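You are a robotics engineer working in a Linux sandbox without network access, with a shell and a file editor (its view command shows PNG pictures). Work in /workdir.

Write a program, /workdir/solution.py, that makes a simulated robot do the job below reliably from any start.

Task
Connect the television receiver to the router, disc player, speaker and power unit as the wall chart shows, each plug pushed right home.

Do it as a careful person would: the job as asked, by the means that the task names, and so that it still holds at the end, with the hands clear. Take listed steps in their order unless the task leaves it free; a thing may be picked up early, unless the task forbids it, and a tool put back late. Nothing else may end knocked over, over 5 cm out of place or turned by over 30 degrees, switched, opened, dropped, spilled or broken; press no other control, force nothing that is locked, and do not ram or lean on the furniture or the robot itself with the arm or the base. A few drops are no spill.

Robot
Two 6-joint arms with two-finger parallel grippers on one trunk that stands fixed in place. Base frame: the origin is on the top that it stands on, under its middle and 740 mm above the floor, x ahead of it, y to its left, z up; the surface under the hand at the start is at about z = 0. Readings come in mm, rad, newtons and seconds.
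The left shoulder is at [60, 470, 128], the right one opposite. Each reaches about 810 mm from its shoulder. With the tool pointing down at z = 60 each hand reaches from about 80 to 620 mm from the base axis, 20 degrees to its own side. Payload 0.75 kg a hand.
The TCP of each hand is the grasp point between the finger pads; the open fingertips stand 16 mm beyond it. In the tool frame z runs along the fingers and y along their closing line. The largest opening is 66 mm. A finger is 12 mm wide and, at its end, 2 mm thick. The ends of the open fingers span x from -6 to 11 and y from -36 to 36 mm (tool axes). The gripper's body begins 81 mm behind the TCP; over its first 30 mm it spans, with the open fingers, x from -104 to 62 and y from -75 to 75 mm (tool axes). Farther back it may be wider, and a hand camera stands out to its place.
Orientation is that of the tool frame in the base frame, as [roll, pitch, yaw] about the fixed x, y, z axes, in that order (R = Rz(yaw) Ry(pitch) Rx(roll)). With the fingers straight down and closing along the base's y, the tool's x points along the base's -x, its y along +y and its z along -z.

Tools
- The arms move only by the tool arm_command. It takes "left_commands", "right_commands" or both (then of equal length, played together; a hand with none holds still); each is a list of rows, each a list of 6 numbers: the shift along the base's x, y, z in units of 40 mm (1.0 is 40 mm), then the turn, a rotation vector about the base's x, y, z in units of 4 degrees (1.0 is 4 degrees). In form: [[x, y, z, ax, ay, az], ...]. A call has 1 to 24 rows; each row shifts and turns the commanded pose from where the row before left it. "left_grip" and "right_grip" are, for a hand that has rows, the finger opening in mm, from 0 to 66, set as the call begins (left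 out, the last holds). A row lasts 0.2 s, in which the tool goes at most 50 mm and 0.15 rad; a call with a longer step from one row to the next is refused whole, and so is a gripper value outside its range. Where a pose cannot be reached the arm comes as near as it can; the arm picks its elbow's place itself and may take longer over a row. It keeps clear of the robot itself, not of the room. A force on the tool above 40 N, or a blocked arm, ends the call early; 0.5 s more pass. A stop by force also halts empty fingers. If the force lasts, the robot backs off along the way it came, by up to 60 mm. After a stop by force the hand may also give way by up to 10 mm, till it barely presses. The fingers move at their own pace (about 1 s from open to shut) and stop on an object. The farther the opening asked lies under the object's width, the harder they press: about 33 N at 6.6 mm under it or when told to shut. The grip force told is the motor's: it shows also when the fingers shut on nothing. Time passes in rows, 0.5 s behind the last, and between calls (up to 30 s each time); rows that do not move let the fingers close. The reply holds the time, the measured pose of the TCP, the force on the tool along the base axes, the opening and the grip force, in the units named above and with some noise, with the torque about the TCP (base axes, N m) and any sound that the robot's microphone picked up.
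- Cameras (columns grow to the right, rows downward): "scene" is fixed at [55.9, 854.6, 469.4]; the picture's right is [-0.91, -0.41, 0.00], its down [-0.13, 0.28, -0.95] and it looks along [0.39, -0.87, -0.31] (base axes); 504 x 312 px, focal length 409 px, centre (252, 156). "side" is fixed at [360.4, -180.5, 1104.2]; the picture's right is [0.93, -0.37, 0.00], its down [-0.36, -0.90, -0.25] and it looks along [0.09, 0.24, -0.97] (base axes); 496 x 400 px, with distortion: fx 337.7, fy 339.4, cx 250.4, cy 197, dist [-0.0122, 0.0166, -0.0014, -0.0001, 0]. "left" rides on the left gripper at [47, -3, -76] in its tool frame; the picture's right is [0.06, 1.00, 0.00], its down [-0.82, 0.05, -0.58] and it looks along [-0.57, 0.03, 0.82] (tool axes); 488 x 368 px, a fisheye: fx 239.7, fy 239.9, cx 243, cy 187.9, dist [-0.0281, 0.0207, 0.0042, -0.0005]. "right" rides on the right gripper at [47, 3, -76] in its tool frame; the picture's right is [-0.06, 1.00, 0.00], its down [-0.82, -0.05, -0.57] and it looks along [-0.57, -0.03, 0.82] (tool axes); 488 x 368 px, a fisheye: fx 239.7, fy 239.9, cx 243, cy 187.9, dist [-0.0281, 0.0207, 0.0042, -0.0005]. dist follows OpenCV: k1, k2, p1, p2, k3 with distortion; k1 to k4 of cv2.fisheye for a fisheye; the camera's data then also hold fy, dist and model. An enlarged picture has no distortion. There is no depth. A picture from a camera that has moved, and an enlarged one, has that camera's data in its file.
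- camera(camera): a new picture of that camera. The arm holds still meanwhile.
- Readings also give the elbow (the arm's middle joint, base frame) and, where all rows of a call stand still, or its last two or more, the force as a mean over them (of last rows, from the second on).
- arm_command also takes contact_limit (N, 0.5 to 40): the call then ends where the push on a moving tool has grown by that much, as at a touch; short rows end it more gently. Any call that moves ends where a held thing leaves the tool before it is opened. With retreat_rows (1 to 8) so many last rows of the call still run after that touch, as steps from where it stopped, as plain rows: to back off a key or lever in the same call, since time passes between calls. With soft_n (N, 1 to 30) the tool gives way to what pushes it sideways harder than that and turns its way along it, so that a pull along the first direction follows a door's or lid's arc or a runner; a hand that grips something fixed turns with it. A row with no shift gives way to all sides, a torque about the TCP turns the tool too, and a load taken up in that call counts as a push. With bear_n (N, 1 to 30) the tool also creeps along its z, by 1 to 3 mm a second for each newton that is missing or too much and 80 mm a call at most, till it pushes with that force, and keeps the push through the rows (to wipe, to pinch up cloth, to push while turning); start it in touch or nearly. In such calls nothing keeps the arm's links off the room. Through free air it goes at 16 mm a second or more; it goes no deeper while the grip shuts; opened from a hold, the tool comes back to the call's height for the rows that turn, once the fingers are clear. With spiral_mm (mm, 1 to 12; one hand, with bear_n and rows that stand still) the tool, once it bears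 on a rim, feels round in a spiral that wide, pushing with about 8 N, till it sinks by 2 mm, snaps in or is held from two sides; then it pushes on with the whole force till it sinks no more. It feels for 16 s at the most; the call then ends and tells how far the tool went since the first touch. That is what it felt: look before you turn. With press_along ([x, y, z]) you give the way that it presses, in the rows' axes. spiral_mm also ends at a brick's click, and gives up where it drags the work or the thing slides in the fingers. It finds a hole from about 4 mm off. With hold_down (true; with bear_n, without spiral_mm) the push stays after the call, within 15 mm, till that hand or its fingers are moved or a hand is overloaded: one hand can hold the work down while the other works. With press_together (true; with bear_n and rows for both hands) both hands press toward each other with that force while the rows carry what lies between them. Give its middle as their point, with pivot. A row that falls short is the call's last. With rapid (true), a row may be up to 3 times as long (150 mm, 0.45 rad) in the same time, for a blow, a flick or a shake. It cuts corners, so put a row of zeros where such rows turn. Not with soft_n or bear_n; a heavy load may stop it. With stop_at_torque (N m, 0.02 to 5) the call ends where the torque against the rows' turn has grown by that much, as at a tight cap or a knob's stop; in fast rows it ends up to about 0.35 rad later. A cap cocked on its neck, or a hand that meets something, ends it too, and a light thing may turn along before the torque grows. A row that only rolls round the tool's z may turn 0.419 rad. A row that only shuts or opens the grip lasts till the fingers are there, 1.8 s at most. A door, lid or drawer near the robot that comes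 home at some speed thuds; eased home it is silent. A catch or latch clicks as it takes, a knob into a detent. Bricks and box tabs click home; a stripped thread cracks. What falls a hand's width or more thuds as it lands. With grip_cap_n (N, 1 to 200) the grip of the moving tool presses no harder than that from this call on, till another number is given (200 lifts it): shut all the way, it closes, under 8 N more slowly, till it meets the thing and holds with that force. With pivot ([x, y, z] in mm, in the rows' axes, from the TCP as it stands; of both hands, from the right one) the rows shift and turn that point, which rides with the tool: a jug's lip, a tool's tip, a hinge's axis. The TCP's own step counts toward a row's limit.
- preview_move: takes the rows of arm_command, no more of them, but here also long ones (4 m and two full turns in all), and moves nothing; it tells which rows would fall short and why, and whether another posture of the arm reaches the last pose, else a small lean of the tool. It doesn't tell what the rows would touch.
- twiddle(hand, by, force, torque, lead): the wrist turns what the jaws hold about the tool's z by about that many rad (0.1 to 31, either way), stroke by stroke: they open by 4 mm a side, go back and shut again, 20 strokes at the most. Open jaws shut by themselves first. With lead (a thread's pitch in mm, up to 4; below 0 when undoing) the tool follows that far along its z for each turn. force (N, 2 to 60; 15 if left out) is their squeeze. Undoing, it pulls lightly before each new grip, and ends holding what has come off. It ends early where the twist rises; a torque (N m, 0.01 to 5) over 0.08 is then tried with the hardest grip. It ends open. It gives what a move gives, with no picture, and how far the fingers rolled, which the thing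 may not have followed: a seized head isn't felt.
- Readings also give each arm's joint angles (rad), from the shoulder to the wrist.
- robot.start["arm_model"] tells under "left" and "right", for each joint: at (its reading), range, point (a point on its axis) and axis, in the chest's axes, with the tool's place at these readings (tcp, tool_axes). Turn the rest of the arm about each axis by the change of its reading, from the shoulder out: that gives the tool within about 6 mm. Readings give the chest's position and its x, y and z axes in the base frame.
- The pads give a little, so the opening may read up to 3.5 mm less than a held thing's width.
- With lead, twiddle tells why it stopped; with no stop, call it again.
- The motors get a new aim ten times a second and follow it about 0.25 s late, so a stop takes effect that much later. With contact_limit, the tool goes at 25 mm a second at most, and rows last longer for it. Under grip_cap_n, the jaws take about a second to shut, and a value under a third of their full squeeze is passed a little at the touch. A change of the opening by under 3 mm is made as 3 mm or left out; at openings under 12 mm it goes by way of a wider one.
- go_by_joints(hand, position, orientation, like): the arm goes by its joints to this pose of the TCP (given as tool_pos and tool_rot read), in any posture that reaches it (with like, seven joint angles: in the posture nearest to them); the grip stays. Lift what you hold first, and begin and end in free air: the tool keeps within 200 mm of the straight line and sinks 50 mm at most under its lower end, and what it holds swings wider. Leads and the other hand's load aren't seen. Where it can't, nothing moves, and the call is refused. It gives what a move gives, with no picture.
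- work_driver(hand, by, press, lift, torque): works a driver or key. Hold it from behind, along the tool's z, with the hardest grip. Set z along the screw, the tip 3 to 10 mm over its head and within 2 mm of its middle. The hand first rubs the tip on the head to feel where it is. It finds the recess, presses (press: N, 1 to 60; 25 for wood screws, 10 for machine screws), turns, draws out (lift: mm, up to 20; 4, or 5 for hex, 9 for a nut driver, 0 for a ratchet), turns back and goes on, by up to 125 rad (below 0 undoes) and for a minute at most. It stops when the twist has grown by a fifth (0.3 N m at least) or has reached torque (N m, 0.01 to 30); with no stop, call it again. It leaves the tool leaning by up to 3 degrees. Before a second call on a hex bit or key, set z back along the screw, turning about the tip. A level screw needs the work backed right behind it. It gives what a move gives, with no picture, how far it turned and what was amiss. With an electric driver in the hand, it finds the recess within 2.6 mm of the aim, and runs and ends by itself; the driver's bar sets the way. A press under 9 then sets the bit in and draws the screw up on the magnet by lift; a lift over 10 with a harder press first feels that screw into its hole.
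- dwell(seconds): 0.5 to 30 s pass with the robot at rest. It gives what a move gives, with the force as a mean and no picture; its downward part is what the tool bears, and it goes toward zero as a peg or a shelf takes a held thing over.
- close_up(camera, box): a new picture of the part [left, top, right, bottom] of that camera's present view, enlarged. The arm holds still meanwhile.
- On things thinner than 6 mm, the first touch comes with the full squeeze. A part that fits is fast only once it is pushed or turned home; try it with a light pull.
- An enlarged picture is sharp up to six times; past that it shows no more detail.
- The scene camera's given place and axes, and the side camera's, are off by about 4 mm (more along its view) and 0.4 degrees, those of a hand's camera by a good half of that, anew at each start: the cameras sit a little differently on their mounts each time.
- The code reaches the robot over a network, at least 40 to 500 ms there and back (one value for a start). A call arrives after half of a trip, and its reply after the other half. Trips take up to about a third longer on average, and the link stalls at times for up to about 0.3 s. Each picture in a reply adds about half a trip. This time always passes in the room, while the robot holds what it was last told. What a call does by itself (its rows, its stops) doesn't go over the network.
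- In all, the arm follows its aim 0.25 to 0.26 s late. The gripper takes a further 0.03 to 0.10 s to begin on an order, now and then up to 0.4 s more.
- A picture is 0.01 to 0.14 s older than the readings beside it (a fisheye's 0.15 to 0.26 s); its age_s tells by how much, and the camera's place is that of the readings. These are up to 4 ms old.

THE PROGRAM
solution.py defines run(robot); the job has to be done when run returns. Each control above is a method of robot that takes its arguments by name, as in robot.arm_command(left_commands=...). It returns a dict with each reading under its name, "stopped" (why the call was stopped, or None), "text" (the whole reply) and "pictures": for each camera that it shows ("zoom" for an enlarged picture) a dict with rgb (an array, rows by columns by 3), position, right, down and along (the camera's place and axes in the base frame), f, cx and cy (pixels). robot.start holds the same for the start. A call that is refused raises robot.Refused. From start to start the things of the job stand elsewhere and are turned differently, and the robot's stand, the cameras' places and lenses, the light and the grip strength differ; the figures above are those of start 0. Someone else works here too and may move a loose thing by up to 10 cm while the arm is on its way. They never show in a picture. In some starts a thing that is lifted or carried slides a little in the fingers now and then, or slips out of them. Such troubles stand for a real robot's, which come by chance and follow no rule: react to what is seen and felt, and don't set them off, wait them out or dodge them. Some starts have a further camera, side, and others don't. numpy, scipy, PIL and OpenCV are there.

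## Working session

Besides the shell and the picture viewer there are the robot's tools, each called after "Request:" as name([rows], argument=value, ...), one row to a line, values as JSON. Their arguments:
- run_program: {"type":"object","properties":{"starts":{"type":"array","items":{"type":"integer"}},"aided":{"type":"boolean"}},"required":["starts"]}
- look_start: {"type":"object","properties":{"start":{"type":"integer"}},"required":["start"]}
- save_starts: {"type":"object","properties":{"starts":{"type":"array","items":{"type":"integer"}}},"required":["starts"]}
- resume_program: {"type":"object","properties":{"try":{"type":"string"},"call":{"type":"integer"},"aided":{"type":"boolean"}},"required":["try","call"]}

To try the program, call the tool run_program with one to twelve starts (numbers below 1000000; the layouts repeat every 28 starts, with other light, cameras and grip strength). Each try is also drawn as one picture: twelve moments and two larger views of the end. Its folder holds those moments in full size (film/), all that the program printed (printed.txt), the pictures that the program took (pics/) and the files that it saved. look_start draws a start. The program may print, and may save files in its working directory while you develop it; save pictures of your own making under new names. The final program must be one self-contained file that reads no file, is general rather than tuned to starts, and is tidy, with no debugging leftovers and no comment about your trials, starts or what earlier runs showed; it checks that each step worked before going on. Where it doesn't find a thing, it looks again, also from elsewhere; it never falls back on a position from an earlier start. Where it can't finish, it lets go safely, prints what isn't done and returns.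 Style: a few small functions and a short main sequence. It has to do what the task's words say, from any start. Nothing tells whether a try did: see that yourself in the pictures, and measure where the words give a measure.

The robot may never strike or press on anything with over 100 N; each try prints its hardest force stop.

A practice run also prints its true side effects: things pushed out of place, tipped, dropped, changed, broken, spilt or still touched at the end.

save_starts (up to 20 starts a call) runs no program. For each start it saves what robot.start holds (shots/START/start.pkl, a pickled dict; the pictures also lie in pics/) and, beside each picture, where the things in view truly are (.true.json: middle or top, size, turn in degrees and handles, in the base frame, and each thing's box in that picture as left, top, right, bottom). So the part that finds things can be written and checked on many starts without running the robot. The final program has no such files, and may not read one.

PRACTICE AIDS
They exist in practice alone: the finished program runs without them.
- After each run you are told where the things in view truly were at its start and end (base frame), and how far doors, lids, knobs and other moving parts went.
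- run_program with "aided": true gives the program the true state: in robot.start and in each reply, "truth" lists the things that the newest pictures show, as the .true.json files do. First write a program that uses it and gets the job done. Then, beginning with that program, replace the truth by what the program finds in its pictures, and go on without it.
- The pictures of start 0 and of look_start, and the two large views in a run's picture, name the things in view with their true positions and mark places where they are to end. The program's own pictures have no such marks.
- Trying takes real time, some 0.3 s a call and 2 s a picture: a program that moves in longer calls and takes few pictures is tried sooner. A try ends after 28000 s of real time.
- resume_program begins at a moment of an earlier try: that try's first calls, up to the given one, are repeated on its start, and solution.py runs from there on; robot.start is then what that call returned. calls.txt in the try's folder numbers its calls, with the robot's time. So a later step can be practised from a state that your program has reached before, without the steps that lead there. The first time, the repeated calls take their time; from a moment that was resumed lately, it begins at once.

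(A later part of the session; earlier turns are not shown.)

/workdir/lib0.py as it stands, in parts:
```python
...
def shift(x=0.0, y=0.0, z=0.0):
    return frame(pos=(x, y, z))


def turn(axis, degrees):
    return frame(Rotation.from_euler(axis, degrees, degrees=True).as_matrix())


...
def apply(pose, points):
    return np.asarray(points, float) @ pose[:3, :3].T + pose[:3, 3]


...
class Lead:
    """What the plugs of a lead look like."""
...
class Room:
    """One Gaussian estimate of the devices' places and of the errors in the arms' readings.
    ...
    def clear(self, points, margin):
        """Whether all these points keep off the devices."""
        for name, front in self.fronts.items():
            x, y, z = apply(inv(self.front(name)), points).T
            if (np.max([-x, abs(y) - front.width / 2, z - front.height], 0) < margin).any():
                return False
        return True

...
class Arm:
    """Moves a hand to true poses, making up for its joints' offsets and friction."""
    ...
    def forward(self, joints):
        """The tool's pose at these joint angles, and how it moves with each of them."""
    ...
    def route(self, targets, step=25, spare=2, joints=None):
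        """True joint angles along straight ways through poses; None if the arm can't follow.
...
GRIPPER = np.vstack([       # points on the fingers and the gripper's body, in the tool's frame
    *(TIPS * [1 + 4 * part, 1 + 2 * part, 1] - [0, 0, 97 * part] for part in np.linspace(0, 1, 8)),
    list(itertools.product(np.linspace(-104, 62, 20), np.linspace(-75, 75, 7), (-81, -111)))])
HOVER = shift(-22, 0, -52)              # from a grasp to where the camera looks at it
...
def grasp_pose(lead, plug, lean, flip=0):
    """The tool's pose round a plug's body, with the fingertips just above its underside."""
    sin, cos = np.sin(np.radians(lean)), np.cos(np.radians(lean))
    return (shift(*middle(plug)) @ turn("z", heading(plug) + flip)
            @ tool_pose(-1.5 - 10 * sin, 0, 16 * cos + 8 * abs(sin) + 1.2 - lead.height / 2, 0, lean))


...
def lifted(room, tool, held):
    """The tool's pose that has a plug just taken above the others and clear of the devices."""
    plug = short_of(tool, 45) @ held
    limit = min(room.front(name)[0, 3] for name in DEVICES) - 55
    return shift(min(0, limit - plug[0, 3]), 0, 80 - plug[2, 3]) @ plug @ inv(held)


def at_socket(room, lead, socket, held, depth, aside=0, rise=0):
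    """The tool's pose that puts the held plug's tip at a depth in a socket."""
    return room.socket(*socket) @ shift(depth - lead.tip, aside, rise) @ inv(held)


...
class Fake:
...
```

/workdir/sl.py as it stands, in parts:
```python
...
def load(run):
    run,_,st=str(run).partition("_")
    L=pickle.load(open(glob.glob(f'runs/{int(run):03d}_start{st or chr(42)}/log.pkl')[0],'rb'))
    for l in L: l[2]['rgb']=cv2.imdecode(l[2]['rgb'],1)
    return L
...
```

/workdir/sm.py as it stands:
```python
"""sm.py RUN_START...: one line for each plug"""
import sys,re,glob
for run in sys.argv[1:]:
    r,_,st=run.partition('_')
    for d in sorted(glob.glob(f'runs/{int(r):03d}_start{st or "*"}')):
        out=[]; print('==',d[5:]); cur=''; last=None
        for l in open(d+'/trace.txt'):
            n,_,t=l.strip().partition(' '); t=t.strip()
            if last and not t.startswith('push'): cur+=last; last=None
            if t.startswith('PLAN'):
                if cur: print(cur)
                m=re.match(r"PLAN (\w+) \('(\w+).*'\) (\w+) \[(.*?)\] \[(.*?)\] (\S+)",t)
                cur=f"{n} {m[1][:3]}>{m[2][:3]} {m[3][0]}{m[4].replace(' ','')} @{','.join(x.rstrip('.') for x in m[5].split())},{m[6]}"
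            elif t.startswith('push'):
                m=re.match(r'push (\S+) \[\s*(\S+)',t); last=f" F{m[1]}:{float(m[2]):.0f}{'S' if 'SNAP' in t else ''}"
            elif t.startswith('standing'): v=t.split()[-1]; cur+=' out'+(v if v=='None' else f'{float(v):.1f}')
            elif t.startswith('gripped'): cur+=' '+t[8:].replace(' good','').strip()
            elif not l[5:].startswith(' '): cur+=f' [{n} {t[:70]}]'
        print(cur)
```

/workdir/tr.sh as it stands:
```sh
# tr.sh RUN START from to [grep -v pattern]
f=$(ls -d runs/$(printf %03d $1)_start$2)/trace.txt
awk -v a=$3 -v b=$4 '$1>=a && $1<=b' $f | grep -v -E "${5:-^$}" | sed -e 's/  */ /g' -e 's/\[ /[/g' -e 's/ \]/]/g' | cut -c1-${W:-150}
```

View /workdir/runs/047_start19/film.png

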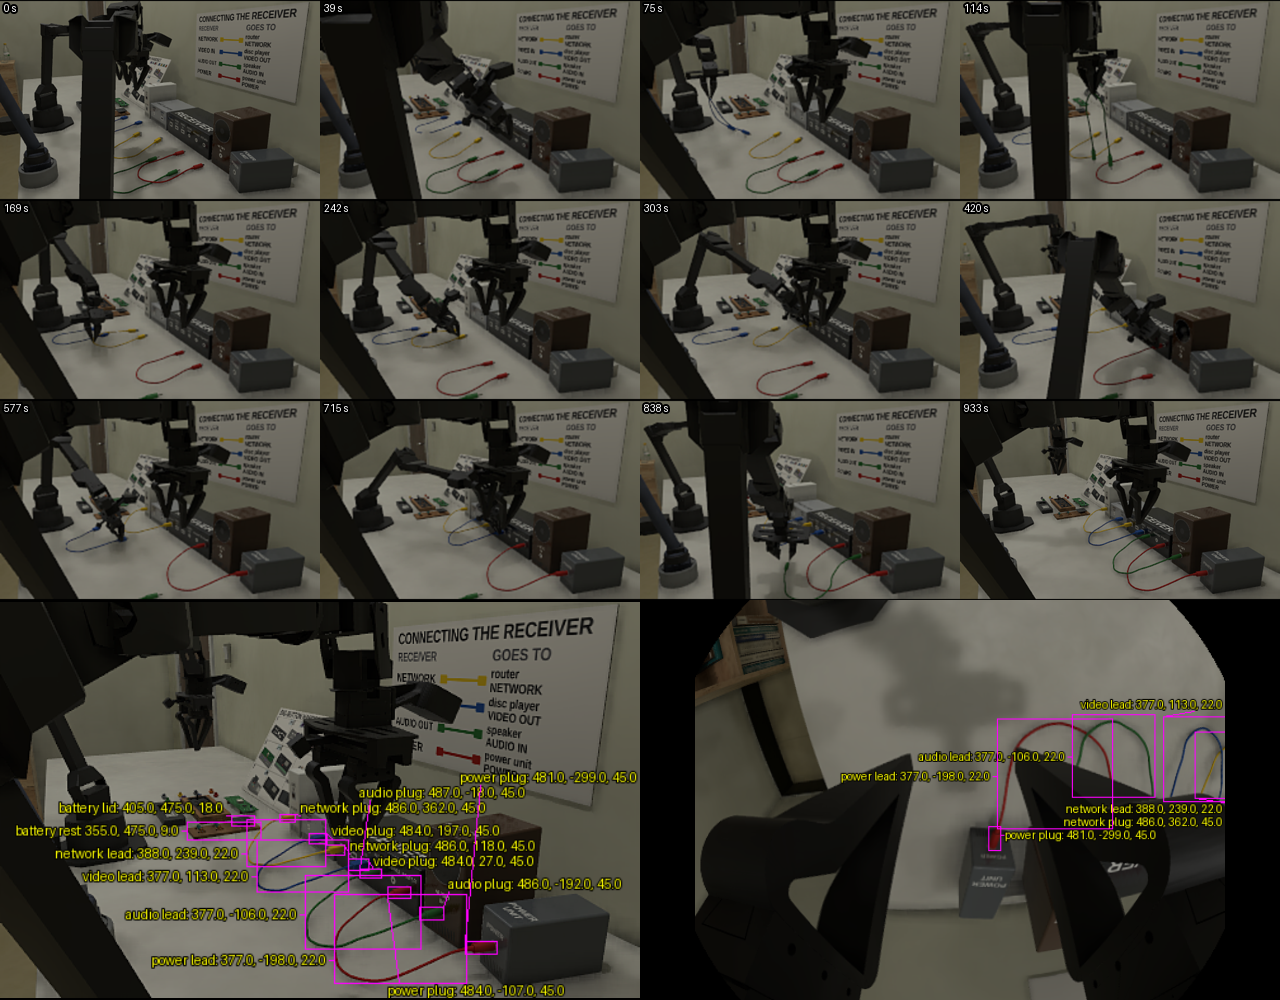

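Request:
run_program(starts=[1012,2022,3031,4040,5051,6061,7070,8081,9095,10104,11113,12098])

```text
start 1012: the program ran to its end; ended at 1002 s after 587 calls; force stops 0; side effects: none; picture: runs/050_start1012/film.png
truly, at the start (base frame, mm): network lead middle [207.0, -43.0, 4.0]; network plug middle [326.0, -28.0, 7.0], turned -111.0 degrees; network plug middle [311.0, -123.0, 7.0], turned -108.0 degrees; video lead middle [227.0, 111.0, 3.0]; video plug middle [365.0, 132.0, 6.0], turned -93.0 degrees; video plug middle [305.0, 26.0, 6.0], turned -107.0 degrees; audio lead middle [305.0, -318.0, 3.0]; audio plug middle [430.0, -295.0, 6.0], turned -104.0 degrees; audio plug middle [406.0, -396.0, 6.0], turned -104.0 degrees; power lead middle [279.0, -115.0, 3.0]; power plug middle [396.0, -69.0, 7.0], turned -93.0 degrees; power plug middle [390.0, -173.0, 7.0], turned -93.0 degrees; disc player middle [574.0, 138.0, 43.0], turned -90.0 degrees; speaker middle [574.0, -292.0, 85.0], turned -90.0 degrees; router middle [574.0, 262.0, 80.0], turned -90.0 degrees; receiver middle [574.0, -95.0, 45.0], turned -90.0 degrees
truly, at the end (base frame, mm): network lead middle [388.0, 139.0, 22.0]; network plug middle [486.0, 261.0, 45.0], turned -90.0 degrees; network plug middle [486.0, 18.0, 45.0], turned -91.0 degrees; video lead middle [376.0, 12.0, 22.0]; video plug middle [483.0, 97.0, 45.0], turned -89.0 degrees; video plug middle [484.0, -72.0, 45.0], turned -90.0 degrees; audio lead middle [377.0, -205.0, 23.0]; audio plug middle [486.0, -118.0, 45.0], turned -90.0 degrees; audio plug middle [486.0, -292.0, 45.0], turned -90.0 degrees; power lead middle [379.0, -300.0, 22.0]; power plug middle [485.0, -208.0, 45.0],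 turned -90.0 degrees; power plug middle [484.0, -396.0, 45.0], turned -93.0 degrees; copper-ended battery middle [340.0, 375.0, 13.0], turned -90.0 degrees; battery rest middle [355.0, 375.0, 9.0], turned -90.0 degrees; battery lid middle [405.0, 375.0, 18.0], turned -90.0 degrees; handset back shell middle [253.0, 560.0, 10.0], turned -90.0 degrees
troubles 1 relays 1 calls 587 cpu 43

start 2022: the program ran to its end; ended at 1115 s after 552 calls; force stops 0; side effects: none; picture: runs/050_start2022/film.png
truly, at the start (base frame, mm): network lead middle [230.0, 104.0, 3.0]; network plug middle [357.0, 95.0, 7.0], turned -118.0 degrees; network plug middle [306.0, 4.0, 7.0], turned -118.0 degrees; video lead middle [149.0, 152.0, 4.0]; video plug middle [270.0, 185.0, 6.0], turned -101.0 degrees; video plug middle [252.0, 82.0, 6.0], turned -98.0 degrees; audio lead middle [260.0, -314.0, 3.0]; audio plug middle [366.0, -244.0, 6.0], turned -81.0 degrees; audio plug middle [383.0, -347.0, 6.0], turned -81.0 degrees; power lead middle [289.0, -31.0, 3.0]; power plug middle [405.0, 18.0, 7.0], turned -92.0 degrees; power plug middle [402.0, -87.0, 7.0], turned -92.0 degrees; speaker middle [524.0, -242.0, 85.0], turned -90.0 degrees; receiver middle [524.0, -45.0, 45.0], turned -90.0 degrees; disc player middle [524.0, 188.0, 43.0], turned -90.0 degrees; router middle [524.0, 319.0, 80.0], turned -88.0 degrees
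truly, at the end (base frame, mm): network lead middle [338.0, 191.0, 22.0]; network plug middle [435.0, 318.0, 45.0], turned -88.0 degrees; network plug middle [436.0, 68.0, 45.0], turned -91.0 degrees; video lead middle [327.0, 63.0, 22.0]; video plug middle [434.0, 147.0, 45.0], turned -90.0 degrees; video plug middle [434.0, -22.0, 45.0], turned -90.0 degrees; audio lead middle [327.0, -155.0, 23.0]; audio plug middle [437.0, -67.0, 45.0], turned -90.0 degrees; audio plug middle [437.0, -242.0, 45.0], turned -90.0 degrees; power lead middle [327.0, -242.0, 23.0]; power plug middle [435.0, -158.0, 45.0], turned -90.0 degrees; power plug middle [435.0, -331.0, 45.0], turned -90.0 degrees; copper-ended battery middle [290.0, 425.0, 13.0], turned -90.0 degrees; copper-ended battery middle [245.0, 425.0, 13.0], turned -90.0 degrees; battery lid middle [355.0, 425.0, 18.0], turned -90.0 degrees; battery rest middle [305.0, 425.0, 9.0], turned -90.0 degrees
troubles 0 relays 2 calls 552 cpu 41

start 3031: the program ran to its end; ended at 1059 s after 603 calls; force stops 0; side effects: none; picture: runs/050_start3031/film.png
truly, at the start (base frame, mm): network lead middle [334.0, 40.0, 3.0]; network plug middle [447.0, 76.0, 7.0], turned -89.0 degrees; network plug middle [449.0, -28.0, 7.0], turned -89.0 degrees; video lead middle [211.0, 267.0, 3.0]; video plug middle [309.0, 344.0, 6.0], turned -76.0 degrees; video plug middle [334.0, 243.0, 6.0], turned -76.0 degrees; audio lead middle [298.0, -110.0, 3.0]; audio plug middle [418.0, -66.0, 6.0], turned -94.0 degrees; audio plug middle [411.0, -169.0, 6.0], turned -94.0 degrees; power lead middle [250.0, -56.0, 4.0]; power plug middle [377.0, -25.0, 7.0], turned -95.0 degrees; power plug middle [348.0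, -129.0, 7.0], turned -104.0 degrees; speaker middle [574.0, -192.0, 85.0], turned -90.0 degrees; receiver middle [574.0, 5.0, 45.0], turned -90.0 degrees; disc player middle [574.0, 238.0, 43.0], turned -90.0 degrees; power unit middle [574.0, -282.0, 45.0], turned -90.0 degrees
truly, at the end (base frame, mm): network lead middle [387.0, 249.0, 22.0]; network plug middle [484.0, 364.0, 45.0], turned -85.0 degrees; network plug middle [485.0, 119.0, 45.0], turned -93.0 degrees; video lead middle [377.0, 114.0, 22.0]; video plug middle [484.0, 199.0, 45.0], turned -90.0 degrees; video plug middle [484.0, 28.0, 45.0], turned -90.0 degrees; audio lead middle [377.0, -106.0, 24.0]; audio plug middle [487.0, -17.0, 45.0], turned -90.0 degrees; audio plug middle [487.0, -192.0, 45.0], turned -90.0 degrees; power lead middle [377.0, -194.0, 22.0]; power plug middle [484.0, -108.0, 45.0], turned -89.0 degrees; power plug middle [485.0, -282.0, 45.0], turned -90.0 degrees; copper-ended battery middle [295.0, 475.0, 13.0], turned -90.0 degrees; copper-ended battery middle [340.0, 475.0, 13.0], turned -90.0 degrees; battery rest middle [355.0, 475.0, 9.0], turned -90.0 degrees; battery lid middle [405.0, 475.0, 18.0], turned -90.0 degrees
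troubles 0 relays 2 calls 603 cpu 42

start 4040: the program ran to its end; ended at 941 s after 585 calls; force stops 0; side effects: none; picture: runs/050_start4040/film.png
truly, at the start (base frame, mm): network lead middle [318.0, -50.0, 3.0]; network plug middle [398.0, 49.0, 7.0], turned -63.0 degrees; network plug middle [445.0, -44.0, 7.0], turned -64.0 degrees; video lead middle [297.0, 331.0, 3.0]; video plug middle [417.0, 365.0, 6.0], turned -99.0 degrees; video plug middle [401.0, 262.0, 6.0], turned -99.0 degrees; audio lead middle [190.0, -192.0, 3.0]; audio plug middle [295.0, -118.0, 7.0], turned -79.0 degrees; audio plug middle [313.0, -222.0, 6.0], turned -79.0 degrees; power lead middle [305.0, -129.0, 4.0]; power plug middle [425.0, -93.0, 7.0], turned -98.0 degrees; power plug middle [412.0, -196.0, 7.0], turned -96.0 degrees; speaker middle [574.0, -192.0, 85.0], turned -90.0 degrees; power unit middle [550.0, -284.0, 45.0], turned -89.0 degrees; receiver middle [574.0, 5.0, 45.0], turned -90.0 degrees; disc player middle [574.0, 238.0, 43.0], turned -90.0 degrees
truly, at the end (base frame, mm): network lead middle [386.0, 238.0, 22.0]; network plug middle [482.0, 367.0, 45.0], turned -82.0 degrees; network plug middle [486.0, 118.0, 45.0], turned -91.0 degrees; video lead middle [377.0, 113.0, 22.0]; video plug middle [484.0, 198.0, 45.0], turned -89.0 degrees; video plug middle [484.0, 27.0, 45.0], turned -90.0 degrees; audio lead middle [377.0, -106.0, 23.0]; audio plug middle [487.0, -18.0, 45.0], turned -89.0 degrees; audio plug middle [486.0, -192.0, 45.0], turned -90.0 degrees; power lead middle [378.0, -195.0, 21.0]; power plug middle [485.0, -108.0, 45.0], turned -90.0 degrees; power plug middle [485.0, -283.0, 44.0], turned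 -88.0 degrees; copper-ended battery middle [295.0, 475.0, 13.0], turned -90.0 degrees; copper-ended battery middle [340.0, 475.0, 13.0], turned -90.0 degrees; battery rest middle [355.0, 475.0, 9.0], turned -90.0 degrees; battery lid middle [405.0, 475.0, 18.0], turned -90.0 degrees
troubles 0 relays 2 calls 585 cpu 41

start 5051: the program ran to its end; ended at 1079 s after 570 calls; force stops 0; side effects: none; picture: runs/050_start5051/film.png
truly, at the start (base frame, mm): network lead middle [214.0, 60.0, 3.0]; network plug middle [340.0, 68.0, 7.0], turned -111.0 degrees; network plug middle [304.0, -29.0, 7.0], turned -111.0 degrees; video lead middle [215.0, 254.0, 3.0]; video plug middle [322.0, 320.0, 6.0], turned -83.0 degrees; video plug middle [334.0, 217.0, 6.0], turned -83.0 degrees; audio lead middle [322.0, -241.0, 3.0]; audio plug middle [411.0, -150.0, 6.0], turned -69.0 degrees; audio plug middle [449.0, -247.0, 6.0], turned -69.0 degrees; power lead middle [321.0, 18.0, 7.0]; power plug middle [424.0, 76.0, 7.0], turned -81.0 degrees; power plug middle [440.0, -27.0, 7.0], turned -81.0 degrees; speaker middle [574.0, -192.0, 85.0], turned -90.0 degrees; disc player middle [574.0, 238.0, 43.0], turned -90.0 degrees; receiver middle [574.0, 5.0, 45.0], turned -90.0 degrees; power unit middle [574.0, -282.0, 45.0], turned -90.0 degrees
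truly, at the end (base frame, mm): network lead middle [389.0, 241.0, 22.0]; network plug middle [486.0, 365.0, 45.0], turned -91.0 degrees; network plug middle [486.0, 118.0, 45.0], turned -91.0 degrees; video lead middle [376.0, 113.0, 22.0]; video plug middle [483.0, 198.0, 45.0], turned -90.0 degrees; video plug middle [484.0, 28.0, 45.0], turned -90.0 degrees; audio lead middle [377.0, -104.0, 23.0]; audio plug middle [487.0, -18.0, 45.0], turned -90.0 degrees; audio plug middle [485.0, -192.0, 45.0], turned -90.0 degrees; power lead middle [379.0, -186.0, 22.0]; power plug middle [484.0, -108.0, 45.0], turned -90.0 degrees; power plug middle [484.0, -282.0, 45.0], turned -91.0 degrees; copper-ended battery middle [295.0, 475.0, 13.0], turned -90.0 degrees; copper-ended battery middle [340.0, 475.0, 13.0], turned -90.0 degrees; battery rest middle [355.0, 475.0, 9.0], turned -90.0 degrees; battery lid middle [405.0, 475.0, 18.0], turned -90.0 degrees
troubles 0 relays 2 calls 570 cpu 40

start 6061: the program ran to its end; ended at 892 s after 560 calls; force stops 0; side effects: none; picture: runs/050_start6061/film.png
truly, at the start (base frame, mm): network lead middle [251.0, -9.0, 3.0]; network plug middle [376.0, 13.0, 7.0], turned -104.0 degrees; network plug middle [351.0, -88.0, 7.0], turned -104.0 degrees; video lead middle [280.0, 303.0, 3.0]; video plug middle [403.0, 279.0, 6.0], turned -125.0 degrees; video plug middle [343.0, 194.0, 6.0], turned -125.0 degrees; audio lead middle [291.0, -353.0, 3.0]; audio plug middle [384.0, -265.0, 6.0], turned -71.0 degrees; audio plug middle [418.0, -363.0, 6.0], turned -71.0 degrees; power lead middle [246.0, -52.0, 4.0]; power plug middle [370.0, -36.0, 7.0], turned -108.0 degrees; power plug middle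 [339.0, -136.0, 7.0], turned -107.0 degrees; speaker middle [574.0, -242.0, 85.0], turned -90.0 degrees; disc player middle [574.0, 188.0, 43.0], turned -90.0 degrees; router middle [574.0, 312.0, 80.0], turned -90.0 degrees; receiver middle [574.0, -45.0, 45.0], turned -90.0 degrees
truly, at the end (base frame, mm): network lead middle [388.0, 189.0, 22.0]; network plug middle [485.0, 312.0, 45.0], turned -89.0 degrees; network plug middle [486.0, 68.0, 45.0], turned -90.0 degrees; video lead middle [377.0, 64.0, 22.0]; video plug middle [483.0, 149.0, 45.0], turned -90.0 degrees; video plug middle [484.0, -22.0, 45.0], turned -90.0 degrees; audio lead middle [377.0, -155.0, 23.0]; audio plug middle [487.0, -67.0, 45.0], turned -90.0 degrees; audio plug middle [486.0, -242.0, 45.0], turned -90.0 degrees; power lead middle [376.0, -242.0, 22.0]; power plug middle [484.0, -157.0, 45.0], turned -90.0 degrees; power plug middle [482.0, -332.0, 45.0], turned -92.0 degrees; copper-ended battery middle [295.0, 425.0, 13.0], turned -90.0 degrees; copper-ended battery middle [340.0, 425.0, 13.0], turned -90.0 degrees; battery rest middle [355.0, 425.0, 9.0], turned -90.0 degrees; battery lid middle [405.0, 425.0, 18.0], turned -90.0 degrees
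troubles 0 relays 2 calls 560 cpu 41

start 7070: the program ran to its end; ended at 1182 s after 628 calls; force stops 0; side effects: none; picture: runs/050_start7070/film.png
truly, at the start (base frame, mm): network lead middle [271.0, 72.0, 4.0]; network plug middle [371.0, 153.0, 7.0], turned -72.0 degrees; network plug middle [394.0, 57.0, 7.0], turned -74.0 degrees; video lead middle [266.0, 327.0, 3.0]; video plug middle [385.0, 364.0, 6.0], turned -97.0 degrees; video plug middle [372.0, 261.0, 6.0], turned -97.0 degrees; audio lead middle [250.0, -188.0, 3.0]; audio plug middle [377.0, -186.0, 6.0], turned -113.0 degrees; audio plug middle [336.0, -282.0, 6.0], turned -113.0 degrees; power lead middle [264.0, -31.0, 4.0]; power plug middle [388.0, -7.0, 7.0], turned -104.0 degrees; power plug middle [363.0, -108.0, 7.0], turned -104.0 degrees; speaker middle [574.0, -192.0, 85.0], turned -90.0 degrees; disc player middle [574.0, 238.0, 43.0], turned -90.0 degrees; power unit middle [563.0, -287.0, 45.0], turned -91.0 degrees; receiver middle [574.0, 5.0, 45.0], turned -90.0 degrees
truly, at the end (base frame, mm): network lead middle [388.0, 240.0, 22.0]; network plug middle [486.0, 362.0, 44.0], turned -90.0 degrees; network plug middle [486.0, 118.0, 45.0], turned -91.0 degrees; video lead middle [377.0, 113.0, 22.0]; video plug middle [484.0, 198.0, 45.0], turned -90.0 degrees; video plug middle [484.0, 28.0, 45.0], turned -90.0 degrees; audio lead middle [377.0, -105.0, 23.0]; audio plug middle [487.0, -17.0, 45.0], turned -90.0 degrees; audio plug middle [487.0, -192.0, 45.0], turned -90.0 degrees; power lead middle [400.0, -203.0, 28.0]; power plug middle [484.0, -108.0, 45.0], turned 91.0 degrees; power plug middle [484.0, -288.0, 45.0], turned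 89.0 degrees; copper-ended battery middle [295.0, 475.0, 13.0], turned -90.0 degrees; copper-ended battery middle [340.0, 475.0, 13.0], turned -90.0 degrees; battery rest middle [355.0, 475.0, 9.0], turned -90.0 degrees; battery lid middle [405.0, 475.0, 18.0], turned -90.0 degrees
troubles 1 relays 4 calls 628 cpu 44

start 8081: the program ran to its end; ended at 980 s after 623 calls; force stops 0; side effects: none; picture: runs/050_start8081/film.png
truly, at the start (base frame, mm): network lead middle [193.0, 57.0, 3.0]; network plug middle [303.0, 119.0, 7.0], turned -85.0 degrees; network plug middle [313.0, 16.0, 7.0], turned -85.0 degrees; video lead middle [194.0, 304.0, 3.0]; video plug middle [317.0, 278.0, 6.0], turned -127.0 degrees; video plug middle [254.0, 194.0, 6.0], turned -127.0 degrees; audio lead middle [265.0, -248.0, 3.0]; audio plug middle [377.0, -188.0, 6.0], turned -86.0 degrees; audio plug middle [385.0, -292.0, 6.0], turned -86.0 degrees; power lead middle [205.0, -72.0, 3.0]; power plug middle [318.0, -17.0, 7.0], turned -89.0 degrees; power plug middle [321.0, -122.0, 7.0], turned -89.0 degrees; speaker middle [524.0, -242.0, 85.0], turned -90.0 degrees; disc player middle [524.0, 188.0, 43.0], turned -90.0 degrees; router middle [492.0, 317.0, 80.0], turned -86.0 degrees; receiver middle [524.0, -45.0, 45.0], turned -90.0 degrees
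truly, at the end (base frame, mm): network lead middle [339.0, 190.0, 22.0]; network plug middle [435.0, 318.0, 45.0], turned -86.0 degrees; network plug middle [436.0, 68.0, 45.0], turned -90.0 degrees; video lead middle [327.0, 64.0, 22.0]; video plug middle [434.0, 148.0, 45.0], turned -90.0 degrees; video plug middle [434.0, -22.0, 45.0], turned -90.0 degrees; audio lead middle [327.0, -155.0, 23.0]; audio plug middle [436.0, -67.0, 45.0], turned -90.0 degrees; audio plug middle [436.0, -242.0, 45.0], turned -90.0 degrees; power lead middle [327.0, -244.0, 22.0]; power plug middle [433.0, -157.0, 45.0], turned -90.0 degrees; power plug middle [435.0, -332.0, 45.0], turned -90.0 degrees; copper-ended battery middle [290.0, 425.0, 13.0], turned -90.0 degrees; copper-ended battery middle [245.0, 425.0, 13.0], turned -90.0 degrees; battery lid middle [355.0, 425.0, 18.0], turned -90.0 degrees; battery rest middle [305.0, 425.0, 9.0], turned -90.0 degrees
troubles 3 relays 3 calls 623 cpu 43

start 9095: the program ran to its end; ended at 975 s after 606 calls; force stops 0; side effects: none; picture: runs/050_start9095/film.png
truly, at the start (base frame, mm): network lead middle [236.0, 20.0, 3.0]; network plug middle [330.0, 108.0, 7.0], turned -73.0 degrees; network plug middle [362.0, 6.0, 7.0], turned -73.0 degrees; video lead middle [214.0, 137.0, 4.0]; video plug middle [331.0, 163.0, 6.0], turned -103.0 degrees; video plug middle [317.0, 56.0, 6.0], turned -107.0 degrees; audio lead middle [268.0, -264.0, 4.0]; audio plug middle [385.0, -212.0, 6.0], turned -90.0 degrees; audio plug middle [385.0, -316.0, 6.0], turned -89.0 degrees; power lead middle [276.0, -205.0, 3.0]; power plug middle [389.0, -149.0, 7.0], turned -88.0 degrees; power plug middle [392.0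, -253.0, 7.0], turned -88.0 degrees; speaker middle [524.0, -242.0, 85.0], turned -90.0 degrees; disc player middle [524.0, 188.0, 43.0], turned -90.0 degrees; receiver middle [524.0, -45.0, 45.0], turned -90.0 degrees; router middle [508.0, 319.0, 80.0], turned -89.0 degrees
truly, at the end (base frame, mm): network lead middle [338.0, 190.0, 22.0]; network plug middle [434.0, 316.0, 45.0], turned -88.0 degrees; network plug middle [436.0, 68.0, 45.0], turned -90.0 degrees; video lead middle [327.0, 64.0, 22.0]; video plug middle [434.0, 148.0, 45.0], turned -90.0 degrees; video plug middle [434.0, -22.0, 45.0], turned -90.0 degrees; audio lead middle [327.0, -155.0, 23.0]; audio plug middle [437.0, -67.0, 45.0], turned -90.0 degrees; audio plug middle [436.0, -242.0, 45.0], turned -90.0 degrees; power lead middle [329.0, -247.0, 23.0]; power plug middle [435.0, -157.0, 45.0], turned -89.0 degrees; power plug middle [434.0, -343.0, 45.0], turned -92.0 degrees; copper-ended battery middle [290.0, 425.0, 13.0], turned -90.0 degrees; copper-ended battery middle [245.0, 425.0, 13.0], turned -90.0 degrees; battery lid middle [355.0, 425.0, 18.0], turned -90.0 degrees; battery rest middle [305.0, 425.0, 9.0], turned -90.0 degrees
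troubles 0 relays 3 calls 606 cpu 42

start 10104: the program ran to its end; ended at 1166 s after 721 calls; force stops 0; side effects: none; picture: runs/050_start10104/film.png
truly, at the start (base frame, mm): network lead middle [290.0, 25.0, 4.0]; network plug middle [397.0, 93.0, 7.0], turned -82.0 degrees; network plug middle [412.0, -10.0, 7.0], turned -82.0 degrees; video lead middle [195.0, 52.0, 3.0]; video plug middle [298.0, 125.0, 6.0], turned -79.0 degrees; video plug middle [317.0, 22.0, 6.0], turned -79.0 degrees; audio lead middle [177.0, -202.0, 3.0]; audio plug middle [285.0, -135.0, 6.0], turned -83.0 degrees; audio plug middle [299.0, -239.0, 6.0], turned -83.0 degrees; power lead middle [306.0, -103.0, 5.0]; power plug middle [430.0, -115.0, 7.0], turned -120.0 degrees; power plug middle [377.0, -205.0, 7.0], turned -120.0 degrees; speaker middle [574.0, -292.0, 85.0], turned -90.0 degrees; power unit middle [574.0, -382.0, 45.0], turned -90.0 degrees; disc player middle [574.0, 138.0, 43.0], turned -90.0 degrees; receiver middle [574.0, -95.0, 45.0], turned -90.0 degrees
truly, at the end (base frame, mm): network lead middle [388.0, 140.0, 22.0]; network plug middle [486.0, 262.0, 45.0], turned -89.0 degrees; network plug middle [486.0, 17.0, 45.0], turned -90.0 degrees; video lead middle [377.0, 17.0, 22.0]; video plug middle [484.0, 97.0, 45.0], turned -90.0 degrees; video plug middle [484.0, -73.0, 45.0], turned -90.0 degrees; audio lead middle [377.0, -206.0, 23.0]; audio plug middle [487.0, -118.0, 45.0], turned -89.0 degrees; audio plug middle [487.0, -292.0, 45.0], turned -90.0 degrees; power lead middle [378.0, -296.0, 23.0]; power plug middle [484.0, -208.0, 45.0], turned -89.0 degrees; power plug middle [484.0, -382.0, 45.0],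 turned -90.0 degrees; copper-ended battery middle [295.0, 375.0, 13.0], turned -90.0 degrees; copper-ended battery middle [340.0, 375.0, 13.0], turned -90.0 degrees; battery rest middle [355.0, 375.0, 9.0], turned -90.0 degrees; battery lid middle [405.0, 375.0, 18.0], turned -90.0 degrees
troubles 0 relays 8 calls 721 cpu 52

start 11113: the program ran to its end; ended at 957 s after 591 calls; force stops 0; side effects: none; picture: runs/050_start11113/film.png
truly, at the start (base frame, mm): network lead middle [284.0, 69.0, 4.0]; network plug middle [388.0, 147.0, 7.0], turned -76.0 degrees; network plug middle [407.0, 45.0, 7.0], turned -75.0 degrees; video lead middle [279.0, 226.0, 3.0]; video plug middle [365.0, 318.0, 6.0], turned -68.0 degrees; video plug middle [404.0, 222.0, 6.0], turned -68.0 degrees; audio lead middle [207.0, -60.0, 4.0]; audio plug middle [339.0, -49.0, 6.0], turned -105.0 degrees; audio plug middle [296.0, -145.0, 6.0], turned -109.0 degrees; power lead middle [310.0, -17.0, 3.0]; power plug middle [435.0, -26.0, 7.0], turned -117.0 degrees; power plug middle [385.0, -117.0, 7.0], turned -119.0 degrees; speaker middle [574.0, -192.0, 85.0], turned -90.0 degrees; disc player middle [574.0, 238.0, 43.0], turned -90.0 degrees; receiver middle [574.0, 5.0, 45.0], turned -90.0 degrees; power unit middle [574.0, -282.0, 45.0], turned -90.0 degrees
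truly, at the end (base frame, mm): network lead middle [417.0, 238.0, 26.0]; network plug middle [486.0, 118.0, 45.0], turned -90.0 degrees; network plug middle [484.0, 368.0, 45.0], turned -85.0 degrees; video lead middle [377.0, 113.0, 22.0]; video plug middle [484.0, 197.0, 45.0], turned -90.0 degrees; video plug middle [484.0, 27.0, 45.0], turned -90.0 degrees; audio lead middle [377.0, -105.0, 23.0]; audio plug middle [487.0, -18.0, 45.0], turned -89.0 degrees; audio plug middle [486.0, -192.0, 45.0], turned -90.0 degrees; power lead middle [377.0, -194.0, 23.0]; power plug middle [484.0, -108.0, 45.0], turned -89.0 degrees; power plug middle [485.0, -282.0, 45.0], turned -90.0 degrees; copper-ended battery middle [295.0, 475.0, 13.0], turned -90.0 degrees; copper-ended battery middle [340.0, 475.0, 13.0], turned -90.0 degrees; battery rest middle [355.0, 475.0, 9.0], turned -90.0 degrees; battery lid middle [405.0, 475.0, 18.0], turned -90.0 degrees
troubles 0 relays 3 calls 591 cpu 42

start 12098: the program ran to its end; ended at 1013 s after 600 calls; force stops 0; side effects: none; picture: runs/050_start12098/film.png
truly, at the start (base frame, mm): network lead middle [270.0, 52.0, 3.0]; network plug middle [365.0, 136.0, 7.0], turned -73.0 degrees; network plug middle [396.0, 37.0, 7.0], turned -73.0 degrees; video lead middle [192.0, 112.0, 4.0]; video plug middle [292.0, 187.0, 6.0], turned -78.0 degrees; video plug middle [314.0, 86.0, 6.0], turned -78.0 degrees; audio lead middle [248.0, -225.0, 4.0]; audio plug middle [373.0, -212.0, 6.0], turned -107.0 degrees; audio plug middle [345.0, -309.0, 6.0], turned -107.0 degrees; power lead middle [230.0, -115.0, 4.0]; power plug middle [338.0, -48.0, 7.0], turned -83.0 degrees; power plug middle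 [347.0, -148.0, 7.0], turned -81.0 degrees; speaker middle [524.0, -242.0, 85.0], turned -90.0 degrees; disc player middle [524.0, 188.0, 43.0], turned -90.0 degrees; router middle [507.0, 316.0, 80.0], turned -89.0 degrees; receiver middle [524.0, -45.0, 45.0], turned -90.0 degrees
truly, at the end (base frame, mm): network lead middle [339.0, 192.0, 22.0]; network plug middle [435.0, 318.0, 45.0], turned -89.0 degrees; network plug middle [436.0, 68.0, 45.0], turned -90.0 degrees; video lead middle [327.0, 63.0, 22.0]; video plug middle [434.0, 147.0, 45.0], turned -90.0 degrees; video plug middle [434.0, -23.0, 45.0], turned -90.0 degrees; audio lead middle [327.0, -156.0, 23.0]; audio plug middle [436.0, -67.0, 45.0], turned -90.0 degrees; audio plug middle [437.0, -242.0, 45.0], turned -90.0 degrees; power lead middle [327.0, -246.0, 25.0]; power plug middle [433.0, -337.0, 45.0], turned 90.0 degrees; power plug middle [434.0, -158.0, 45.0], turned 91.0 degrees; copper-ended battery middle [290.0, 425.0, 13.0], turned -90.0 degrees; copper-ended battery middle [245.0, 425.0, 13.0], turned -90.0 degrees; battery lid middle [355.0, 425.0, 18.0], turned -90.0 degrees; battery rest middle [305.0, 425.0, 9.0], turned -90.0 degrees
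troubles 0 relays 2 calls 600 cpu 40
```

```bash
cd /workdir; cp -r src src_v050; python sm.py 50_10104 50_7070 50_12098 50_11113| cut -c1-200; grep -H "trouble\|!" runs/050_*/trace.txt | cut -c10-170
```

```text
== 050_start10104
107 net>rou l40 @377,171,1 12.9 F9:7 F9:12S out-0.3
155 net>rec l40 @390,112,-29 12.9 F7:7 F12:11S out0.2
206 pow>pow r40 @363,-217,-2 11.9 F9:6 F6:10S out0.8
254 pow>rec r20,0 @405,-143,49 11.9 [266 relay power reach]
277 pow>rec r20,0 @370,-264,34 11.9 [289 relay power reach]
303 pow>rec r20,0 @382,-181,47 11.9 [315 relay power reach]
326 pow>rec r20,0 @371,-267,32 11.9 [338 relay power reach]
349 pow>rec r20,0 @381,-177,46 11.9 [361 relay power reach]
372 pow>rec r20,0 @372,-266,30 11.9 [384 relay power reach]
395 pow>rec r40 @371,-188,49 11.5 F9:4 F18:9S out0.2
451 vid>rec l20,0 @263,222,13 18.9 [463 relay video reach]
476 vid>dis l40 @249,272,40 18.9 F9:3 F12:9S out0.4
522 vid>rec r20,180 @314,-12,-63 18.9 [535 relay video reach]
546 vid>rec r40 @294,-80,-55 18.9 F9:4 F15:9S out0.2
595 aud>spe r40 @252,-304,4 10.8 F9:9 F12:14S out0.2
646 aud>rec r40 @276,-188,68 10.8 F9:9 F15:14S out0.0 out0.2 out-0.6 out0.7 out0.4 out0.7 out1.4 out-0.1 out-0.4
== 050_start7070
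 [101 trouble: the right arm can't take up a lead at [408. 113.]]
107 net>rec l40 @399,150,19 12.8 F9:7 F12:12S out0.2
156 net>rou l40 @362,242,33 13.0 F9:12S out0.7
204 pow>rec l20,0 @284,50,-151 11.8 [217 relay power reach]
233 pow>pow r34 @397,-93,-63 11.8 F9:7 F19:20S out0.1
288 pow>rec r20,0 @379,-60,54 11.8 [300 relay power reach]
311 pow>rec r40 @343,-184,113 11.4 F9:4 F12:10S out0.1
367 vid>rec l20,0 @249,231,11 19.0 [379 relay video reach]
390 vid>dis l40 @255,301,23 18.8 F9:5 F12:9S out0.4
437 vid>rec l27 @310,78,-59 18.8 F9:4 F12:8S out0.6
486 aud>rec r20,0 @269,-230,-11 10.8 [498 relay audio reach]
509 aud>spe r40 @246,-319,-33 10.7 F9:10 F15:14S out-0.4
558 aud>rec r27 @302,-77,60 10.9 F9:10 F9:14S out-0.2 out0.3 out-0.2 out0.4 out-0.0 out0.7 out0.5 out0.6 out0.1
== 050_start12098
105 net>rec l40 @326,124,29 12.8 F9:7 F15:13S out-0.4
154 net>rou l40 @337,190,24 12.8 F8:26 F6:11S out1.4
211 pow>rec r40 @333,-130,-9 11.4 F9:4 F18:10S out0.1
259 pow>pow r40 @353,-224,-9 11.9 F7:23 F15:9S out0.8
321 vid>rec l20,0 @203,204,10 18.7 [333 relay video reach]
344 vid>dis l40 @196,291,39 18.7 F9:9S out0.5
385 vid>rec l34 @261,32,-59 18.7 F9:-0 F9:3 F12:9S out0.3
442 aud>rec r20,0 @218,-226,-10 10.8 [454 relay audio reach]
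465 aud>spe r40 @203,-311,-19 10.6 F9:10 F18:14S out-0.3
517 aud>rec r27 @259,-119,59 11.0 F7:9 F27:12 F9:12S out1.4 out1.6 out-0.2 out0.3 out1.5 out0.7 out-0.1 out0.5 out1.5
== 050_start11113
108 net>rec l40 @283,249,27 12.8 COVERED F9:8 F12:13S out0.1
158 net>rou l20,0 @322,231,121 12.8 [171 relay network reach]
182 net>rou l40 @356,279,67 12.8 F7:18S out-0.1
229 pow>rec r40 @392,-128,-12 11.6 F9:4 F15:10S out0.2
276 pow>pow r40 @380,-210,-26 11.7 F9:6 F12:10S out-0.1
331 vid>rec l20,0 @217,222,9 18.9 [343 relay video reach]
354 vid>dis l40 @241,317,30 18.9 F9:5 F15:9S out-0.5
402 vid>rec l27 @308,83,-58 18.9 F9:4 F9:9S out0.5
449 aud>rec r20,0 @262,-248,-13 10.9 [461 relay audio reach]
472 aud>spe r40 @250,-315,-31 10.7 F7:10 F9:14S out0.4
519 aud>rec r27 @300,-72,59 11.1 F9:10 F18:14S out0.2 out-0.4 out0.7 out0.5 out0.2 out1.6 out-0.3 out-0.1 out-0.3
start1012/trace.txt: 451 ! right hand out of reach, approached as far as the arm can: row 8 (row 8: the arm would meet the robot's body; short by 6.0 mm and 0.0 
start1012/trace.txt: 458 trouble: the right arm fell short
start7070/trace.txt: 101 trouble: the right arm can't take up a lead at [408. 113.]
start8081/trace.txt:  30 trouble: the left arm can't take up a lead at [129. 335.]
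start8081/trace.txt:  89 trouble: the right arm can't take up a lead at [227. 384.]
start8081/trace.txt: 312 trouble: the left arm can't take up a lead at [133. 343.]
```

```bash
cd /workdir; cat > t9.py <<'E'
from lib0 import *
print=print0
start,snaps=pickle.load(open('runs/050_start10104/snaps.pkl','rb'))
key=[k for k in snaps if k[1]=='connect' and 240<k[0]<260][0]
room=Room(); room.mean,room.cov,states,args=pickle.loads(snaps[key])
arms=[Arm(Fake(start),s,room) for s in('left','right')]
for a,s in zip(arms,states): a.aim,a.sag,a.joints,a.opening=s
lead=Lead('power'); socket=('receiver','POWER'); arm=arms[1]
for x,y,h in((405,-143,49),(370,-264,34),(382,-181,47),(371,-188,49)):
    plug=shift(x,y,6.6)@turn('z',h); print(x,y,h)
    for lean in(27,34,37,40,45,50):
        tool=grasp_pose(lead,plug,lean); held=inv(tool)@plug
        way=[shift(z=60)@tool@HOVER,tool@HOVER,tool,lifted(room,tool,held),*(at_socket(room,lead,socket,held,*p) for p in((-50,0,60),[-22],[lead.tip]))]
        out=[];j=None
        for w in way:
            p=arm.route([w],35,-30,j)
            if p is None: out.append('X'); break
            j=p[-1]; m=max([k for k in range(-10,12) if all(room.clear(apply(arm.forward(q)[0],GRIPPER),k) for q in p)],default=-99)
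            out.append(f"{np.degrees(p[:,4].min()):.0f}/{np.degrees(abs(p[:,3]).max()):.0f}/{m}")
        print('  ',lean,*out)
E
python t9.py
```

```text
405 -143 49
   27 23/26/11 31/6/11 21/9/11 25/8/11 33/25/11 39/28/3 40/26/-7
   34 22/26/11 20/13/11 11/24/11 14/18/11 22/36/11 35/42/11 35/39/1
   37 21/26/11 15/19/11 7/44/11 10/29/11 18/41/11 34/49/11 33/46/2
   40 20/27/11 11/30/11 5/90/11 7/55/11 13/47/11 33/57/11 32/54/7
   45 14/27/11 6/85/11 8/145/11 6/127/11 5/60/11 33/70/11 32/68/8
   50 8/58/11 8/140/11 15/158/11 9/152/11 X
370 -264 34
   27 23/24/11 26/1/11 13/1/11 19/1/11 31/25/11 39/28/3 40/26/-7
   34 22/25/11 16/1/11 2/7/11 8/2/11 22/36/11 35/42/11 35/39/1
   37 21/25/11 11/2/11 -3/6/11 3/3/11 18/41/11 34/49/11 33/46/2
   40 20/26/11 6/4/11 -8/3/11 -2/9/11 14/48/11 33/57/11 32/54/7
   45 14/27/11 -3/5/11 -18/2/11 -11/8/11 8/65/11 33/70/11 32/68/8
   50 6/29/11 -12/3/11 -27/2/11 -20/9/11 X
382 -181 47
   27 23/25/11 28/7/11 18/10/11 22/9/11 32/25/11 39/28/3 40/26/-7
   34 22/26/11 18/14/11 7/33/11 12/22/11 21/36/11 35/42/11 35/39/1
   37 21/26/11 13/21/11 5/72/11 8/39/11 17/41/11 34/49/11 33/46/2
   40 19/26/11 9/36/11 5/126/11 5/81/11 12/47/11 33/57/11 32/54/7
   45 14/27/11 6/102/11 9/155/11 7/142/11 4/62/11 33/70/11 32/68/8
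   50 8/60/11 8/146/11 18/163/11 9/157/11 X
371 -188 49
   27 23/24/11 28/9/11 17/14/11 21/12/11 31/25/11 39/28/3 40/26/-7
   34 22/25/11 18/19/11 8/45/11 12/29/11 21/36/11 35/42/11 35/39/1
   37 21/26/11 14/28/11 6/84/11 8/50/11 17/41/11 34/49/11 33/46/2
   40 19/26/11 10/45/11 7/123/11 7/86/11 12/47/11 33/57/11 32/54/7
   45 14/33/11 9/100/11 11/149/11 9/134/11 5/62/11 33/70/11 32/68/8
   50 9/65/11 10/137/11 19/158/11 12/151/11 X
```

```bash
cd /workdir; W=130 sh tr.sh 50 8081 28 100 "obs|spot|touch"; echo; W=130 sh tr.sh 50 11113 28 108 "obs|spot|touch"; cat maps.py | head -30
```

```text
 30 trouble: the left arm can't take up a lead at [129. 335.]
 33 bend audio [194.5 -254.8 0. 0. 0. 0.1] 407.0
 42 pinched 0 2.3 [0.4 1. 0.6 0.2 0.1 -0.1] [0.1, 1.5, 0.2]
 45 carried 2.3
 49 bend audio [6.1 -267.2 0. 0. 0. 4.8] 207.0
 52 bend network [120. 51.1 0. 0. 0. 4.9] 334.0
 61 pinched 0 2.3 [1. 1.5 1.3 0.2 0.1 0.4] [1.2, -3.2, 4.7]
 64 carried 2.3
 68 bend network [138.9 99.2 0. 0. 0. 22.4] 348.0
 71 bend power [134.5 -79.1 0. 0. 0. 0.5] 344.0
 80 pinched 0 2.3 [-0. 0.2 2. -0.2 -0.2 -0.1] [0.7, -0.7, 4.3]
 83 carried 2.3
 89 bend power [227.2 384.2 0. -0. -0. -92.2] 345.0
 89 trouble: the right arm can't take up a lead at [227. 384.]
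 93 plug share 0.77 [-1.5 -1.1 -0.9 -0. 2.9 -1.9] 
 94 plug share 0.22 [0.2 1. 0.1 0.6 -0.1 -0.9] 
 97 plug share 0.80 [-0.3 1.7 -0.1 0.4 0.7 2.] 
 98 preview left (40,) every row is in reach
 98 PLAN network ('receiver', 'NETWORK') left [40] [338. 81.] 12 167

 33 pinched 0 2.4 [0.1 -0.7 0.6 -0.1 -0.3 0.4] [0.7, -1.4, 9.3]
 36 carried 2.4
 40 bend video [53.9 279.6 0. 0. 0. -14.2] 257.0
 45 bend audio [133.8 -37.3 0. 0. 0. -20.5] 352.0
 53 pinched 0 2.4 [0.1 4. 2.1 -0. -0.1 0.] [-0.7, 1.3, 6.2]
 56 carried 2.0
 60 bend audio [56.7 -265.3 0. 0. 0. 0.8] 267.0
 63 bend network [261.3 119.6 0. 0. 0. -68.5] 424.0
 72 pinched 0 2.4 [-0. -2.8 0.8 0.3 -0.3 -0.1] [-1.5, 3.0, 9.1]
 76 carried 2.4
 80 bend network [190.4 127. 0. 0. 0. 21.2] 302.0
 85 bend power [236.6 5.6 0. 0. 0. -16.2] 454.0
 95 pinched 0 2.2 [0. -10.1 2.3 -0.2 -0.2 0.3] [3.7, 3.1, 3.5]
 98 carried 2.0
 102 bend power [183.7 -138.3 0. 0. 0. -8.4] 401.0
 106 plug share 0.83 [-0.1 -1.6 -0.6 1.8 0. -2.6] 
 107 plug share 0.54 [1.7 -1.6 -0.3 0.6 0.5 -3.4] 
 108 preview left (40,) every row is in reach
 108 PLAN network ('receiver', 'NETWORK') left [40] [283. 249.] 27 209
from sl import *
def rect(l, S=.45):
    v=View(l[2]); cam=l[4]
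    xs,ys=np.meshgrid(np.arange(520,-20,-1/S),np.arange(cam[1,3]+250,cam[1,3]-250,-1/S),indexing='ij')
    im=np.nan_to_num(v.sample(v.rgb,apply(inv(cam),np.stack([xs,ys,0*xs+5],-1))))
    im=(255*(np.clip(im[:,:,::-1]/np.percentile(im,97)*.85,0,1))**.8).astype(np.uint8).copy()
    cv2.putText(im,f'{l[3]} {l[1]} y{cam[1,3]:.0f}',(3,im.shape[0]-6),0,.45,(0,255,255),1); return im
if __name__=='__main__':
    ims=[]
    for a in sys.argv[1:]:
        run,*rng=a.split(':'); lo,hi=map(int,rng) if rng else (0,9999)
        ims+=[rect(l) for l in load(run) if l[0]=='table' and lo<=l[3]<=hi]
    cv2.imwrite('v/a.png',mont(ims[:35],7))
```

```bash
cd /workdir; python maps.py 50_8081:84:92 50_11113:58:106 50_7070:60:106
```

```text
(no output)
```

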